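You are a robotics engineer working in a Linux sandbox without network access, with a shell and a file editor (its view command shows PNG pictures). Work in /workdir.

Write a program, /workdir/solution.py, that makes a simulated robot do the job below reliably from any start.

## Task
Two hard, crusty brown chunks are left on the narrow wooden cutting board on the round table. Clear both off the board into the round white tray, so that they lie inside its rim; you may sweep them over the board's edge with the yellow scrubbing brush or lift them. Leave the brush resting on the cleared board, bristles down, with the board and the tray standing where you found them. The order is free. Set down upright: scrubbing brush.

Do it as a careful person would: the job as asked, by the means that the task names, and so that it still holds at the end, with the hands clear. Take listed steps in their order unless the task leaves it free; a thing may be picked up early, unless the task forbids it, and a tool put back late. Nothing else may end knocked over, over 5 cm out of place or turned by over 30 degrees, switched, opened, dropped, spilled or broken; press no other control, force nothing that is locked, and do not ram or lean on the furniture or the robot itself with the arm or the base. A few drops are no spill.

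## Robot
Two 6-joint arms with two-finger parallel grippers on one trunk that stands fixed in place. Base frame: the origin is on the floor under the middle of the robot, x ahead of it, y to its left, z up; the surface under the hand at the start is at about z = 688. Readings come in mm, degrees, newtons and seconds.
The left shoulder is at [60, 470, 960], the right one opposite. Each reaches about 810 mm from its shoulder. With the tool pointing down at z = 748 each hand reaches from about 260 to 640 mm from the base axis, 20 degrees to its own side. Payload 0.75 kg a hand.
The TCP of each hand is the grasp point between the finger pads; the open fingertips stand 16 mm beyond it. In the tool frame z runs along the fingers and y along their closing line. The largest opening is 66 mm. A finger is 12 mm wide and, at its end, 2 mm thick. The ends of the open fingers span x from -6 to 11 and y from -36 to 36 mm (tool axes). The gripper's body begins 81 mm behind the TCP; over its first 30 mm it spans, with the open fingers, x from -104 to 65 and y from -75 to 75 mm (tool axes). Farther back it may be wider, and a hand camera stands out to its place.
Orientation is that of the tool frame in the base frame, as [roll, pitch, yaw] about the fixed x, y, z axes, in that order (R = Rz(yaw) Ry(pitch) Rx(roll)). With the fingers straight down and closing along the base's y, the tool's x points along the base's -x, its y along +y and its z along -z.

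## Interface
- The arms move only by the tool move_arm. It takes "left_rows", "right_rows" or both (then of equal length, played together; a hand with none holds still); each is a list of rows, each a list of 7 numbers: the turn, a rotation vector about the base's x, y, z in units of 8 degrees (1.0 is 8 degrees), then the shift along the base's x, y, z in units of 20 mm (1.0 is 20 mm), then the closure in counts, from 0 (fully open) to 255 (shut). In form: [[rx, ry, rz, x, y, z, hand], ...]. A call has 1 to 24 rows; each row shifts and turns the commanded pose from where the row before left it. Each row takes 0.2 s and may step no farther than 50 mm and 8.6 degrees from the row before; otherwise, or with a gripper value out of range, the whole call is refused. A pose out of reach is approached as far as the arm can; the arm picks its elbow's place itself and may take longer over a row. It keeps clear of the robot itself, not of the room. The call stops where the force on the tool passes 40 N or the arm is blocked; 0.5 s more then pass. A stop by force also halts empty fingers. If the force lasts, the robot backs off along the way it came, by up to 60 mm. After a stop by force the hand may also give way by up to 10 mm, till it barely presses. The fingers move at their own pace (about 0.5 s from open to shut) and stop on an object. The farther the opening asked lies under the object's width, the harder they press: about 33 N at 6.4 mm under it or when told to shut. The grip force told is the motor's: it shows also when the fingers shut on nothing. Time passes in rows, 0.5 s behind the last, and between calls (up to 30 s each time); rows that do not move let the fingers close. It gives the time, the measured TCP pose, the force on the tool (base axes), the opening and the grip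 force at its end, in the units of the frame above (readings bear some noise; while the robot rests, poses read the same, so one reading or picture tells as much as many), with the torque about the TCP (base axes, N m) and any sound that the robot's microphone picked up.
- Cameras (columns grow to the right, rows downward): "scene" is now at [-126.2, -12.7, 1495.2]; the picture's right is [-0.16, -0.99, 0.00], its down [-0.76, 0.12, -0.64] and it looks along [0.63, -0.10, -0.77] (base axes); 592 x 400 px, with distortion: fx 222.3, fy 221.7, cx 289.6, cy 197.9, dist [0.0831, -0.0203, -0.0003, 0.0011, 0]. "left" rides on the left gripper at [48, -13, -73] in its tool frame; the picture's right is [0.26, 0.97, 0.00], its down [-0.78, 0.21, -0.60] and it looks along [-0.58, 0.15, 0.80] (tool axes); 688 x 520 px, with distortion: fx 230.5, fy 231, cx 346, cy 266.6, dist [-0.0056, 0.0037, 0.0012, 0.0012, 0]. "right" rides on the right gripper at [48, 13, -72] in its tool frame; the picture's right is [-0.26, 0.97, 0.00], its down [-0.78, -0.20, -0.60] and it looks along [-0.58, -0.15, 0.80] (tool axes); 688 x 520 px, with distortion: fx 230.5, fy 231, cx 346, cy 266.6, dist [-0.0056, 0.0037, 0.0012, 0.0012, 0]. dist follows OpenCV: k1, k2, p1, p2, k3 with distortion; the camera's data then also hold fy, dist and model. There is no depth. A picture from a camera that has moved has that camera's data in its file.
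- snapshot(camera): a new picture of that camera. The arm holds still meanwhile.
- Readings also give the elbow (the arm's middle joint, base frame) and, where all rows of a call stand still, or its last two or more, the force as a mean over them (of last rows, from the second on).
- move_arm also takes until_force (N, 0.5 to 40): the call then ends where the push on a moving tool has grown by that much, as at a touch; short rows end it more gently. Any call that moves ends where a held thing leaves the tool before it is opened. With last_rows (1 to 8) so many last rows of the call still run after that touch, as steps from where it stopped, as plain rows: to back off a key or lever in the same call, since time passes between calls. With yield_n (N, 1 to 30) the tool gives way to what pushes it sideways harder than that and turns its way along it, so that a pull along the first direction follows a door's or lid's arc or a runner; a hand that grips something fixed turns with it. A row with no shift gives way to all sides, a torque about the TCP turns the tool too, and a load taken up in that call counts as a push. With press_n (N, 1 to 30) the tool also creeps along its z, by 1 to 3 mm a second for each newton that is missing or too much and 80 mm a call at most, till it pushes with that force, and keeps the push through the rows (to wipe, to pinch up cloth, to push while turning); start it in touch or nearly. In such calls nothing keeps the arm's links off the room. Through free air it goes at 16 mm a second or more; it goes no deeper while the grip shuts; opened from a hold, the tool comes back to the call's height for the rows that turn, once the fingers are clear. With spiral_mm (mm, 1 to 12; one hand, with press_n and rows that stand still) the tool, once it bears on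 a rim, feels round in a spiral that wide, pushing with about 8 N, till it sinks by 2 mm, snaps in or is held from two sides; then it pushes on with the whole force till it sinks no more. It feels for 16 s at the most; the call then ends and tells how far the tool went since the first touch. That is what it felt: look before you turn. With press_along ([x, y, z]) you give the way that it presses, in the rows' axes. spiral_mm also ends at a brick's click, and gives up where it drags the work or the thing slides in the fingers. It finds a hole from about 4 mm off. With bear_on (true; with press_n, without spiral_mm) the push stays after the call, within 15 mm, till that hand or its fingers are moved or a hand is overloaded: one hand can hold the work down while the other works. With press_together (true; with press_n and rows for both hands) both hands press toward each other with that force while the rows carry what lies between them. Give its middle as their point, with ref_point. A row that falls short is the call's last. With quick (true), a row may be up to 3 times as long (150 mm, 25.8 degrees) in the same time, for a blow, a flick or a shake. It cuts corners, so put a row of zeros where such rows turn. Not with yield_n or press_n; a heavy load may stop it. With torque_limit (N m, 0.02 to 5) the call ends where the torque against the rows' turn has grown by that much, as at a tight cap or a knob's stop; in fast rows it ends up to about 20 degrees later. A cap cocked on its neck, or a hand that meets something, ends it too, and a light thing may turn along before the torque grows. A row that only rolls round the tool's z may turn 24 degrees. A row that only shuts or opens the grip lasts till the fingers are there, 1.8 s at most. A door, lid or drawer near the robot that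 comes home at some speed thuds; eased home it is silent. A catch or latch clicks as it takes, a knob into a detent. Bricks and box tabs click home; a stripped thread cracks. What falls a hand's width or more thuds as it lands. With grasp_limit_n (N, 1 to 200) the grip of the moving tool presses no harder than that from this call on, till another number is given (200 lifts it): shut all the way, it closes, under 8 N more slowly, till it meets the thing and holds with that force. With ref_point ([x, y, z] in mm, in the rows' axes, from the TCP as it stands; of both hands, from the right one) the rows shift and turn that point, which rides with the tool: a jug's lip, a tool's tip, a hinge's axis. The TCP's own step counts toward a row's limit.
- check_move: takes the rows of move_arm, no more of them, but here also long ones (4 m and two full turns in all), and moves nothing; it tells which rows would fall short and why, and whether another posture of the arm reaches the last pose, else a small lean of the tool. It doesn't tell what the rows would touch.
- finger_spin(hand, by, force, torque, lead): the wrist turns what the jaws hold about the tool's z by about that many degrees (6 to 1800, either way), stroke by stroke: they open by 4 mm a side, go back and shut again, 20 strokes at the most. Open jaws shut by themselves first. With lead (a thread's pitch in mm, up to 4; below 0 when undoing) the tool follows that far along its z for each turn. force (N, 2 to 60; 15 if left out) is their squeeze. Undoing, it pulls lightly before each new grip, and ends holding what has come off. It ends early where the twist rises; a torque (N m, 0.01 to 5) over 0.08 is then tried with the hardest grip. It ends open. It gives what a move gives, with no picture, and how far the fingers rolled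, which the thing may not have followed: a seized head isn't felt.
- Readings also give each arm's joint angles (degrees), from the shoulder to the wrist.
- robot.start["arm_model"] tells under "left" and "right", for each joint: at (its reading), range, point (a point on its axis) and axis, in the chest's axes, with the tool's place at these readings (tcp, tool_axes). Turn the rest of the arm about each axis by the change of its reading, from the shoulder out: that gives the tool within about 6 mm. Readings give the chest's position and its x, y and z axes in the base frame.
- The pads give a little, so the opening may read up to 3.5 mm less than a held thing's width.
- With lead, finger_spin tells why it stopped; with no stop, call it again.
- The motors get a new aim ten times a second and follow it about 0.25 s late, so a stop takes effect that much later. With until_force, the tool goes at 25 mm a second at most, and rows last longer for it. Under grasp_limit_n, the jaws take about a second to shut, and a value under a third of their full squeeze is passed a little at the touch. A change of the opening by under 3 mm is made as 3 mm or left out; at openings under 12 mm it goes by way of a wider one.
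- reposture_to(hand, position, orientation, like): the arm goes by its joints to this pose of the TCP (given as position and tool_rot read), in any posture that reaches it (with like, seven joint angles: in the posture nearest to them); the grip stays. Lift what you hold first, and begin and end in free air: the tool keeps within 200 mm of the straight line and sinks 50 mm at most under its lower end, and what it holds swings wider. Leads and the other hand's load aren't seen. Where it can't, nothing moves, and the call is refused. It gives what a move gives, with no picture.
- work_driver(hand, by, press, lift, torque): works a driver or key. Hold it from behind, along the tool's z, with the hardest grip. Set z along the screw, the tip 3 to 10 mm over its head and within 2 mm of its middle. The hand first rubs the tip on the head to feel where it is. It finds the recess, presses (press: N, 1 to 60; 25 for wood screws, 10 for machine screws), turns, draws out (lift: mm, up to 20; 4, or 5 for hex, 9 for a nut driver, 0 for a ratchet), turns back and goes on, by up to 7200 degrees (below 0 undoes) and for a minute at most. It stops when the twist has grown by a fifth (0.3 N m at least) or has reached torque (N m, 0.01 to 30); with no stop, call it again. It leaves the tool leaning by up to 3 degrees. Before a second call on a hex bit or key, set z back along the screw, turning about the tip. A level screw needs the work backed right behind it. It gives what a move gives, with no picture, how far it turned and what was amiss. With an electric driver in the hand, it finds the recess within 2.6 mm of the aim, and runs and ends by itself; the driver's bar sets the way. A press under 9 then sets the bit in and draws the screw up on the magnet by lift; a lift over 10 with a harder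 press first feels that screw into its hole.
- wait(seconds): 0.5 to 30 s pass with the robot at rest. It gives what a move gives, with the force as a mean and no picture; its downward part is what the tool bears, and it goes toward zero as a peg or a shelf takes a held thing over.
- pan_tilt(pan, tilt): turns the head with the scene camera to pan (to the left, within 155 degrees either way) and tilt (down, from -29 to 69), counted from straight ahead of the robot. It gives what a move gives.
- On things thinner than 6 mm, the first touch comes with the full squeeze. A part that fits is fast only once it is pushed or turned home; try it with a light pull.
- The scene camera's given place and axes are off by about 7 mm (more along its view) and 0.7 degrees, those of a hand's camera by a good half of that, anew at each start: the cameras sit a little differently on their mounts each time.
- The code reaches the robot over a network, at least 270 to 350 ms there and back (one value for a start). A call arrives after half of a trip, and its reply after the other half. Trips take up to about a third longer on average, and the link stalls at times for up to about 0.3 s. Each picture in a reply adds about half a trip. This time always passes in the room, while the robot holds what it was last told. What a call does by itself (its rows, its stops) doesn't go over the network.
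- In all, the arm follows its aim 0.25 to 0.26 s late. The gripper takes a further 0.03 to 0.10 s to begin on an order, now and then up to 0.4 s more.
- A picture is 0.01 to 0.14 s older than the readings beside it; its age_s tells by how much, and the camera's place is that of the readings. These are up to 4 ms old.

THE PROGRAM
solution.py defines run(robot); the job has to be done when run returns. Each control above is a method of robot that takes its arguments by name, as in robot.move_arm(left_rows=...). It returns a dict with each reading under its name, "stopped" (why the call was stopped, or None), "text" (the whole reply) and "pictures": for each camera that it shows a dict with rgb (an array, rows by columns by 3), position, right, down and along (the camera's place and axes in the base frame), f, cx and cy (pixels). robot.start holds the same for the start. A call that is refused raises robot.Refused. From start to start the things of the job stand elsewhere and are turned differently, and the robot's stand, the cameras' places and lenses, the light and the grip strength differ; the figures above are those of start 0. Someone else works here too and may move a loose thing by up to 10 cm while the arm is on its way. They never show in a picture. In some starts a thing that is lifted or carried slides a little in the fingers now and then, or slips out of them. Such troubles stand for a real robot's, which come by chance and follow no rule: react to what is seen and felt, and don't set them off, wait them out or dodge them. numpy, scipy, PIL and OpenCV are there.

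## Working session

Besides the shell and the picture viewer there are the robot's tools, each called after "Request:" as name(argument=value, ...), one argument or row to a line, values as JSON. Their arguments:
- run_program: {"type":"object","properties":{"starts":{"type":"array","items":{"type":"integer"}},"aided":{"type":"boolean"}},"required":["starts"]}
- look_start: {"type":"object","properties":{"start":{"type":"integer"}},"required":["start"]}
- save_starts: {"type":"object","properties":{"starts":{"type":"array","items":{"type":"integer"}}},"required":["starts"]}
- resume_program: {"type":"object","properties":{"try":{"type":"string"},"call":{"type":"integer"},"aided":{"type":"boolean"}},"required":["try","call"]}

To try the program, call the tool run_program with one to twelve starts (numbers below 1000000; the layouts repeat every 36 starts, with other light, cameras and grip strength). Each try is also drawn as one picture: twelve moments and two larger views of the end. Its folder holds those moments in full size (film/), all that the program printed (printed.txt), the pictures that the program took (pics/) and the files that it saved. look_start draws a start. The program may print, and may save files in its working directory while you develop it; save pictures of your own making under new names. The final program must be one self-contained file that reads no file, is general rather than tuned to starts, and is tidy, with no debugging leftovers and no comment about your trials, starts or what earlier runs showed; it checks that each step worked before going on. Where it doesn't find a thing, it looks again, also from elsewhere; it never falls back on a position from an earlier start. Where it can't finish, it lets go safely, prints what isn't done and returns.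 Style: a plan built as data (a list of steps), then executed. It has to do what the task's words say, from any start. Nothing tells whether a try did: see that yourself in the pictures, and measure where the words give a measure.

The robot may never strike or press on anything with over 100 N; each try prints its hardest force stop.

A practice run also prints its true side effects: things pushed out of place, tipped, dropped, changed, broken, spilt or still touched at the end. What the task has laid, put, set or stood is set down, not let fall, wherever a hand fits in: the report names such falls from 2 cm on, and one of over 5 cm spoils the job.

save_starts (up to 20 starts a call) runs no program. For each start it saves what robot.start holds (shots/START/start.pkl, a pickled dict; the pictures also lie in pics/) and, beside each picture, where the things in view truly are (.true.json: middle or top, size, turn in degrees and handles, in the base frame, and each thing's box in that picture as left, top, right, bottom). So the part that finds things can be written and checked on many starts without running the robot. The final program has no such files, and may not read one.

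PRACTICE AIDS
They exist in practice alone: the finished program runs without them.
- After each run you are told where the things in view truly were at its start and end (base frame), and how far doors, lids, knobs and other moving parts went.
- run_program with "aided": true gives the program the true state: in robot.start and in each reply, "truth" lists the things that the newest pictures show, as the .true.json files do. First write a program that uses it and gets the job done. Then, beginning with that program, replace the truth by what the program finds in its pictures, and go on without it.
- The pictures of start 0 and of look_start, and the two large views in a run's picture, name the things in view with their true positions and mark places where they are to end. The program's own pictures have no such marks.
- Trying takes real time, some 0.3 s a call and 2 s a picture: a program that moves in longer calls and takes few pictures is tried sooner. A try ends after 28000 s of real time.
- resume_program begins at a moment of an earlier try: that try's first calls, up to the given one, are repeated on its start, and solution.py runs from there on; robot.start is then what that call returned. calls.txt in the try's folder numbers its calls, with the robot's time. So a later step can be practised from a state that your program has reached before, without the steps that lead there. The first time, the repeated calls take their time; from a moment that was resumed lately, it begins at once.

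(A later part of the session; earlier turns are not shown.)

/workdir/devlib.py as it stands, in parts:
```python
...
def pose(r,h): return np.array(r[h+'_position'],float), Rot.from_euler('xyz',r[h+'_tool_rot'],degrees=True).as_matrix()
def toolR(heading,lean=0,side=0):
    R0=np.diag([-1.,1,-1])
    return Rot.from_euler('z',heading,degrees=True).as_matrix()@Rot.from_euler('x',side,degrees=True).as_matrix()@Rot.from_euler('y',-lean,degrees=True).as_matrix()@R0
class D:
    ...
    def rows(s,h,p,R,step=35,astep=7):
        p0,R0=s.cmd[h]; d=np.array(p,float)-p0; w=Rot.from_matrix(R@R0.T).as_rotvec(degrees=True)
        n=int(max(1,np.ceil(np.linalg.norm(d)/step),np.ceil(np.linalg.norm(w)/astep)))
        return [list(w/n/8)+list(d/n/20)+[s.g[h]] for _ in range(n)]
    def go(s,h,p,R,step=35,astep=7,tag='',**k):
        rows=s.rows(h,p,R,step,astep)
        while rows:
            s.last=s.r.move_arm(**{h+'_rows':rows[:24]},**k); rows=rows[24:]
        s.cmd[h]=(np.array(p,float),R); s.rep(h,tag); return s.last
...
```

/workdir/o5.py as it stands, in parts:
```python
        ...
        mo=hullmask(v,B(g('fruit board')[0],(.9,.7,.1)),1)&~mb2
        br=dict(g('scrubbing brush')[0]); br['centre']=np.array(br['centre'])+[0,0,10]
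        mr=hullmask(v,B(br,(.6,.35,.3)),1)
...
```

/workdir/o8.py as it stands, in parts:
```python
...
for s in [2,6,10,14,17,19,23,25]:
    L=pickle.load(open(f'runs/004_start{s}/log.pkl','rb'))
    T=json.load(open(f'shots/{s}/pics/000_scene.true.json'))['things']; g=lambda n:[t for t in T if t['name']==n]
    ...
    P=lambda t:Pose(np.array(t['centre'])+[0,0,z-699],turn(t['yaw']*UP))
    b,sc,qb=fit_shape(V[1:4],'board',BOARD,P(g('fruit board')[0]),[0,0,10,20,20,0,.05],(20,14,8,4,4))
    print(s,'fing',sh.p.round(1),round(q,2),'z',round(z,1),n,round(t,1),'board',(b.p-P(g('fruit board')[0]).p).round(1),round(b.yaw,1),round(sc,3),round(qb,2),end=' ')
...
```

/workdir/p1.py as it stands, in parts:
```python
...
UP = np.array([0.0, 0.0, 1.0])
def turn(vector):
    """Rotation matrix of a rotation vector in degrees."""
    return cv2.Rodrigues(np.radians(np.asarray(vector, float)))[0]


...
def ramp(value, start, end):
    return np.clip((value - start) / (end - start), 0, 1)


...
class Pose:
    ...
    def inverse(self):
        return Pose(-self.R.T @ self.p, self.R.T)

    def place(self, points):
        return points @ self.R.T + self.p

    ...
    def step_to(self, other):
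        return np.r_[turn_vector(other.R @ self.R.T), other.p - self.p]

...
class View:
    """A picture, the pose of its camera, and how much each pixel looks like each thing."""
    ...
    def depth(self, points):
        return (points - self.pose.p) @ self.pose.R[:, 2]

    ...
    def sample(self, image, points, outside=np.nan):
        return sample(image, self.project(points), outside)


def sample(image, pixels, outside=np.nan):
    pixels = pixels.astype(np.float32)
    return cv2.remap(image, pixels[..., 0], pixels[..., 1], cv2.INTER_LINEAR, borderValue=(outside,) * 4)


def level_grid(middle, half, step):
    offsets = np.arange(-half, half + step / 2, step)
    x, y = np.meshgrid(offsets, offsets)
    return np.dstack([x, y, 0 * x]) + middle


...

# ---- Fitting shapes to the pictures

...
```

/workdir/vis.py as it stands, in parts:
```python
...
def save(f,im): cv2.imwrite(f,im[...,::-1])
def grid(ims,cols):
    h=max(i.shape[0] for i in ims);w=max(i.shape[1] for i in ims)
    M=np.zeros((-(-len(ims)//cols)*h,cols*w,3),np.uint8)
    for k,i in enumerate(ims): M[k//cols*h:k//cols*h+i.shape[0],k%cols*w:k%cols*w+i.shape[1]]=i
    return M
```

```bash
cd /workdir; cat > o9.py <<'E'
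from p1 import *
import pickle,vis,json,time
OUT=pickle.load(open('all.pkl','rb'))
for s in(2,17):
    V,z,b,sc,T,tags,ns=OUT[s]; L=pickle.load(open(f'runs/004_start{s}/log.pkl','rb'))
    for v,l in zip(V[1:],L[1:]): print(s,l[0],View(l[2]['pictures']['right']).pose.step_to(v.pose).round(1),l[3]['right_joint angles'])
x,y,h=np.meshgrid(np.arange(-95,96,2.),np.arange(-44,45,2.),np.arange(0,100,2.),indexing='ij'); G=np.stack([x,y,h],-1).reshape(96,-1,3)
votes=[]
for s,(V,z,b,sc,T,tags,ns) in OUT.items():
    g=lambda n:[t for t in T if t['name']==n][0]
    k=sc/0.978; tb=Pose(np.r_[g('fruit board')['centre'][:2],699.],turn(-45*UP)); br=Pose(np.r_[g('scrubbing brush')['centre'][:2],699.],turn(g('scrubbing brush')['yaw']*UP))
    W=Pose(np.r_[b.p[:2],z],turn(b.yaw*UP)).place(k*(tb.inverse()@br).place(G))
    for v,tag in zip(V,tags):
        if tag=='scene' or tag=='tray' or (s==2 and tag!='sv'): continue
        c=v.sample(v.cues['brush'],W); c[v.depth(W)<10]=np.nan; votes.append(c.reshape(x.shape))
m=np.nanmean(votes,0); pickle.dump(m,open('carve.pkl','wb'))
def sh(a): return cv2.resize((ramp(a,.55,1)*255).astype(np.uint8),None,fx=6,fy=6,interpolation=cv2.INTER_NEAREST)[...,None].repeat(3,2)
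ims=[sh(m[:,20:25].mean(1).T[::-1])]+[sh(m[:,:,k//2].T) for k in(24,32,40,52,64,72,80)]+[sh(np.hstack([m[(k+95)//2].T[::-1] for k in ks])) for ks in[(-61,-41),(-11,19),(41,61)]]
for im in ims: im[::30,::6]=(0,255,255); im[::6,15::30]=(0,255,255)
vis.save('v/a.png',vis.grid(ims,3))
E
python3 o9.py 2>&1 | sed 's/np.float64//g'
```

```text
2 sv [-2.3  2.1  5.3  7.2 -4.3  0.9] [63.1, 26.9, 0.0, 71.2, 0.9, 87.2, -0.3]
2 sv [-1.6  2.6  5.4  4.1 -4.2  1.4] [48.2, 31.6, 0.0, 55.9, 0.8, 97.8, -0.3]
2 sv [ -3.5   6.9   5.6  -5.5  -9.8 -18.8] [35.1, 55.9, 0.0, 18.5, 0.7, 110.4, -0.3]
2 brs1 [-0.3  2.9  5.2  6.   0.2 -1.4] [33.9, 47.0, 0.0, 58.2, 1.1, 77.7, -60.3]
2 brs2 [ 0.1  2.9  5.1  3.8  3.2 -2.1] [25.4, 53.8, 0.0, 47.6, 0.8, 80.2, -78.9]
2 brs3 [-1.   2.6  5.2  0.2 -5.5  1.7] [33.7, 39.7, 0.0, 72.1, 1.0, 70.5, -1.1]
2 k110 [-3.5  0.4  4.3  4.1 -5.9 -2. ] [50.1, 17.8, 0.0, 116.3, -2.7, 25.7, 7.3]
2 k45 [-3.7  0.2  4.1  4.5 -6.1 -2. ] [50.2, 27.1, 0.0, 113.4, -3.7, 18.0, 8.0]
2 k110 [-4.3 -0.6  3.8  8.  -7.5 -2.5] [68.0, 22.5, 0.0, 110.1, -16.0, 29.9, 35.4]
2 k45 [-4.6 -0.8  3.7  8.8 -7.8 -2.4] [67.3, 31.0, 0.0, 105.8, -19.0, 24.1, 37.9]
2 k110 [-4.4 -0.6  3.8  8.3 -7.3 -2.4] [68.1, 22.5, 0.0, 109.0, -16.2, 30.2, 35.7]
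2 tray [-3.2  0.4  4.6  6.2 -6.5 -2.2] [54.4, 53.4, 0.0, 55.4, 0.6, 49.4, -0.2]
17 sv [ 1.5  3.8  1.1 -0.4 -2.8  5.2] [54.9, 25.6, 0.0, 72.9, 0.4, 86.3, -0.1]
17 sv [ 2.4  3.4  1.8  0.8 -4.3  5.4] [39.6, 30.0, 0.0, 57.9, 0.5, 97.1, -0.3]
17 sv [ 3.   2.7  2.5  1.5 -6.7  3.7] [26.3, 52.8, 0.0, 24.5, 0.3, 107.7, -0.3]
17 br110 [ 2.2  1.5  0.8  0.4 -5.3  0.3] [22.6, 46.2, 0.0, 59.9, 12.4, 53.3, -28.3]
17 br45 [ 2.1  1.4  0.6  0.2 -5.4 -0.4] [23.2, 55.2, 0.0, 51.9, 12.6, 51.0, -28.1]
17 brs3 [ 2.9  2.6  1.   0.8 -4.5  2.2] [26.7, 52.2, 0.0, 49.9, 0.5, 80.1, -0.6]
17 k110 [ 1.4  1.9 -0.7 -0.  -4.8  0. ] [34.0, 19.1, 0.0, 114.3, 10.1, 26.8, -19.0]
17 k45 [ 1.2  1.7 -1.  -0.  -4.8 -0.6] [34.9, 28.0, 0.0, 111.6, 13.0, 19.3, -21.4]
17 k110 [ 0.4  2.1 -1.  -1.5 -5.   0.3] [53.2, 18.4, 0.0, 115.3, -6.5, 25.3, 13.7]
17 k45 [ 0.2  1.9 -1.2 -0.3 -5.1 -0.5] [53.0, 27.5, 0.0, 112.5, -8.3, 18.4, 15.2]
17 k110 [ 0.4  2.1 -1.  -1.4 -4.5  0.5] [53.2, 18.7, 0.0, 115.1, -6.5, 25.2, 13.7]
17 tray [ 1.3  2.6  0.4  0.4 -5.3  0.3] [45.6, 52.0, 0.0, 58.2, 0.7, 47.7, -0.5]
```

View /workdir/v/a.png

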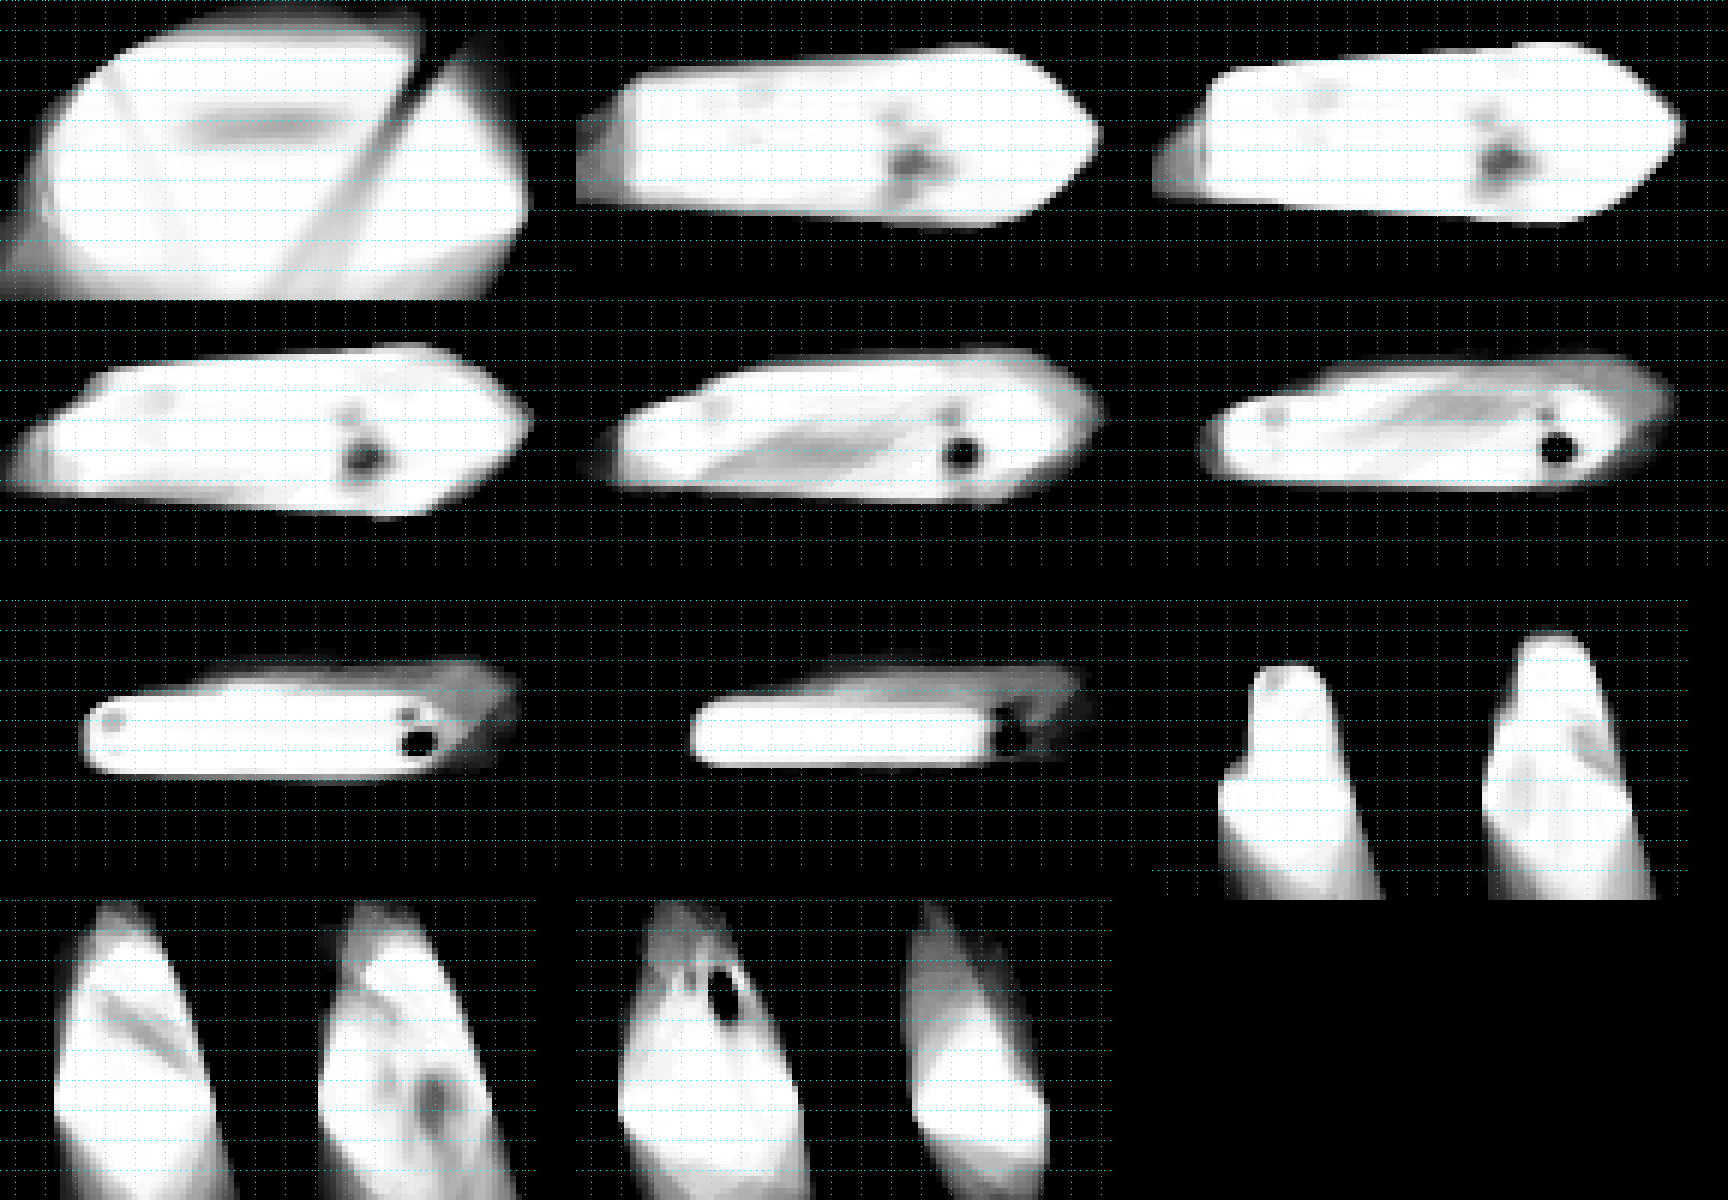

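```bash
cd /workdir; cat > o10.py <<'E'
from p1 import *
import pickle,vis,json,time
OUT=pickle.load(open('all.pkl','rb'))
V,z,b,sc,T,tags,ns=OUT[2]
G=level_grid(np.array([460,60,z]),320,1.3)
L=pickle.load(open(f'runs/004_start2/log.pkl','rb'))
ims=[v.sample(v.rgb,G,0) for v in V[1:4]]
ims.append(np.dstack([ims[1][...,2],ims[2][...,2],ims[2][...,2]]))
vis.save('v/a.png',vis.grid(ims,4))
print([l[2]['pictures'][l[1]]['age_s'] for l in L]); print(L[3][3]['right_position'],L[3][3]['right_tool_rot'],L[3][2]['pictures']['right']['position'])
for l in L[1:6]:
    r=l[3]; tool=Pose(np.array(r['right_position']),Rotation.from_euler('xyz',r['right_tool_rot'],degrees=True).as_matrix())
    print((tool.inverse()@View(l[2]['pictures']['right']).pose).p.round(1))
print(L[3][2]['text'])
E
python3 o10.py
```

```text
[0.041, 0.041, 0.04, 0.023, 0.023, 0.026, 0.034, 0.03, 0.049, 0.045, 0.024, 0.023, 0.049]
[512.3, -150.0, 961.3] [179.3, -4.7, -144.4] [ 471.2 -165.1 1038. ]
[ 47.7  12.5 -73.1]
[ 48.5  12.1 -73.2]
[ 48.4  12.5 -72.8]
[ 49.   12.9 -73.4]
[ 49.2  12.1 -73.2]
taken
```

View /workdir/v/a.png

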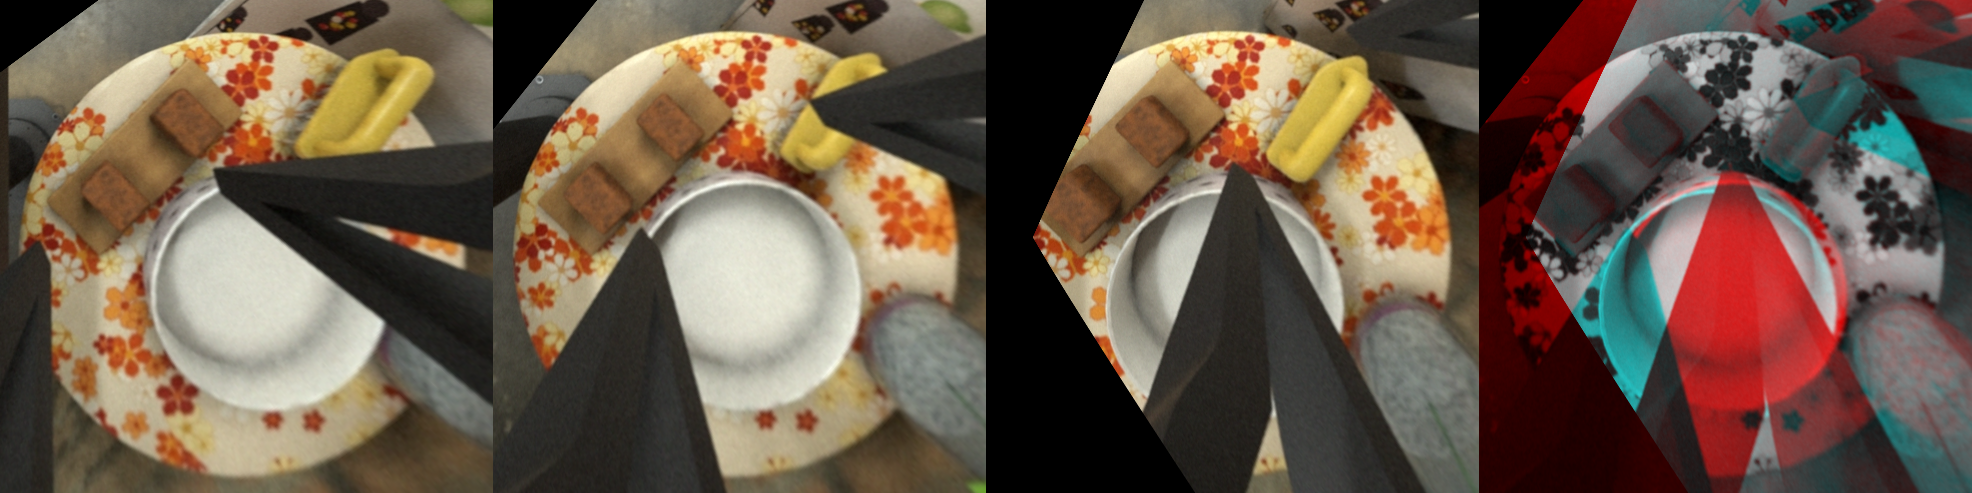

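```bash
cd /workdir; cat > explore3.py <<'E'
def run(robot):
    d=D(robot); out=open('probe.txt','w')
    p,R=d.cmd['left']; s=np.array([60,470.]); u=(p[:2]-s)/np.linalg.norm(p[:2]-s)
    d.go('left',[*(s+220*u),1060],R,tag='park')
    d.go('right',[400,-150,900],toolR(45))
    def ok(*poses):
        p0,R0=d.cmd['right']; rows=[]
        for p,R in poses:
            rows.append(list(Rot.from_matrix(R@R0.T).as_rotvec(degrees=True)/8)+list((np.array(p)-p0)/20)+[0]); p0,R0=np.array(p),R
        r=robot.check_move(right_rows=rows); 
        return r
    print(ok(([400,-150,880],toolR(45))),file=out)
    def code(r):
        t=r['text']
        return 'B' if 'body' in t else 'J' if 'joint' in t else 'X' if 'short' in t and 'would fall' in t else '.'
    for b in[(290,-21),(255,-56),(290,-92),(325,-56)]:
        for z,back in[(735,0),(738,45),(810,0)]:
            print('block',b,z,back,''.join(code(ok((np.r_[b,900],toolR(45,l)),(np.r_[b,z]-back*toolR(45,l)[:,2],toolR(45,l)))) for l in range(5,41,5)),file=out)
    for b in[(332,-64),(297,-99),(332,-134),(403,-134)]:
        for h in(-45,135):
            print('brush on',b,h,''.join(code(ok((np.r_[b,900],toolR((45+h)/2,l)),(np.r_[b,900],toolR(h,l)),(np.r_[b,775],toolR(h,l)))) for l in range(5,41,5)),file=out)
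    print(ok((np.r_[255,-56,900],toolR(45,30)),(np.r_[255,-56,735],toolR(45,30))),file=out)
E
cat devlib.py explore3.py > solution.py
```

```text
(no output)
```

Request:
run_program(
  starts=[0],
)

```text
start 0: the program ran to its end; ended at 61 s after 164 calls; force stops 0; side effects: none; picture: runs/005_start0/film.png
truly, at the start (base frame, mm): panela block middle [375.0, -106.0, 730.0], turned -135.0 degrees; coffee tray top [460.0, 84.0, 705.0], turned -135.0 degrees; panela block middle [290.0, -21.0, 730.0], turned -135.0 degrees; scrubbing brush middle [552.0, -138.0, 741.0], turned 27.0 degrees; fruit board middle [332.0, -64.0, 706.0], turned -45.0 degrees; fabric flower bouquet middle [621.0, 147.0, 941.0], turned -134.0 degrees; round tray middle [460.0, 84.0, 726.0], turned -135.0 degrees; glass vase middle [677.0, 167.0, 800.0], turned -135.0 degrees
truly, at the end (base frame, mm): panela block middle [375.0, -106.0, 730.0], turned -135.0 degrees; coffee tray top [460.0, 84.0, 705.0], turned -135.0 degrees; panela block middle [290.0, -21.0, 730.0], turned -135.0 degrees; scrubbing brush middle [552.0, -138.0, 741.0], turned 27.0 degrees; fruit board middle [332.0, -64.0, 706.0], turned -45.0 degrees; round tray middle [460.0, 84.0, 726.0], turned -135.0 degrees; fabric flower bouquet middle [621.0, 147.0, 941.0], turned -134.0 degrees; glass vase middle [677.0, 167.0, 800.0], turned -135.0 degrees
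park left t 2.3 pos [ 193.2  289.4 1066.9] err [ 3.2 -3.1  6.9] rot [-0.6 -0.4  0. ] F [7.2, -8.3, 4.9] gap 66.1 0.1 q [53.7, -25.4, 0.0, 113.5, 0.0, 92.1, 53.5] None []
 right t 4.6 pos [ 397.9 -153.5  902.7] err [-2.1 -3.5  2.7] rot [ 0.4  0.7 -0.4] F [-8.6, -8.9, 1.2] gap 66.1 0.0 q [42.8, 25.3, 0.0, 84.8, 0.8, 70.2, -2.1] None []
```

```bash
cd /workdir; cat runs/005_start0/probe.txt | cut -c1-600
```

```text
{'stopped': None, 'text': 'every row is in reach', 'every row is in reach': '', 'pictures': {}}
block (290, -21) 735 0 ........
block (290, -21) 738 45 .......B
block (290, -21) 810 0 ........
block (255, -56) 735 0 ..BBBBBB
block (255, -56) 738 45 ..BBBBBB
block (255, -56) 810 0 ........
block (290, -92) 735 0 ........
block (290, -92) 738 45 .......B
block (290, -92) 810 0 ........
block (325, -56) 735 0 ........
block (325, -56) 738 45 ........
block (325, -56) 810 0 ........
brush on (332, -64) -45 ........
brush on (332, -64) 135 ........
brush on (297, -99) -45 ........
brush on (297, -99) 135 ........
brush on (332, -134) -45 ........
brush on (332, -134) 135 ........
brush on (403, -134) -45 ........
brush on (403, -134) 135 ........
{'stopped': None, 'text': "right hand would fall short: row 2 (row 2: the arm would meet the robot's body; short by 54.0 mm and 0.0 degrees; no clear posture reaches the last pose from here; it does with the tool turned by [-1.0, 14.0, 6.0] degrees about the base axes)", 'right hand would fall short': "row 2 (row 2: the arm would meet the robot's body; short by 54.0 mm and 0.0 degrees; no clear posture reaches the last pose from here; it does with the tool turned by [-1.0, 14.0, 6.0] degrees about the base axes)", 'pictures': {}}
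```

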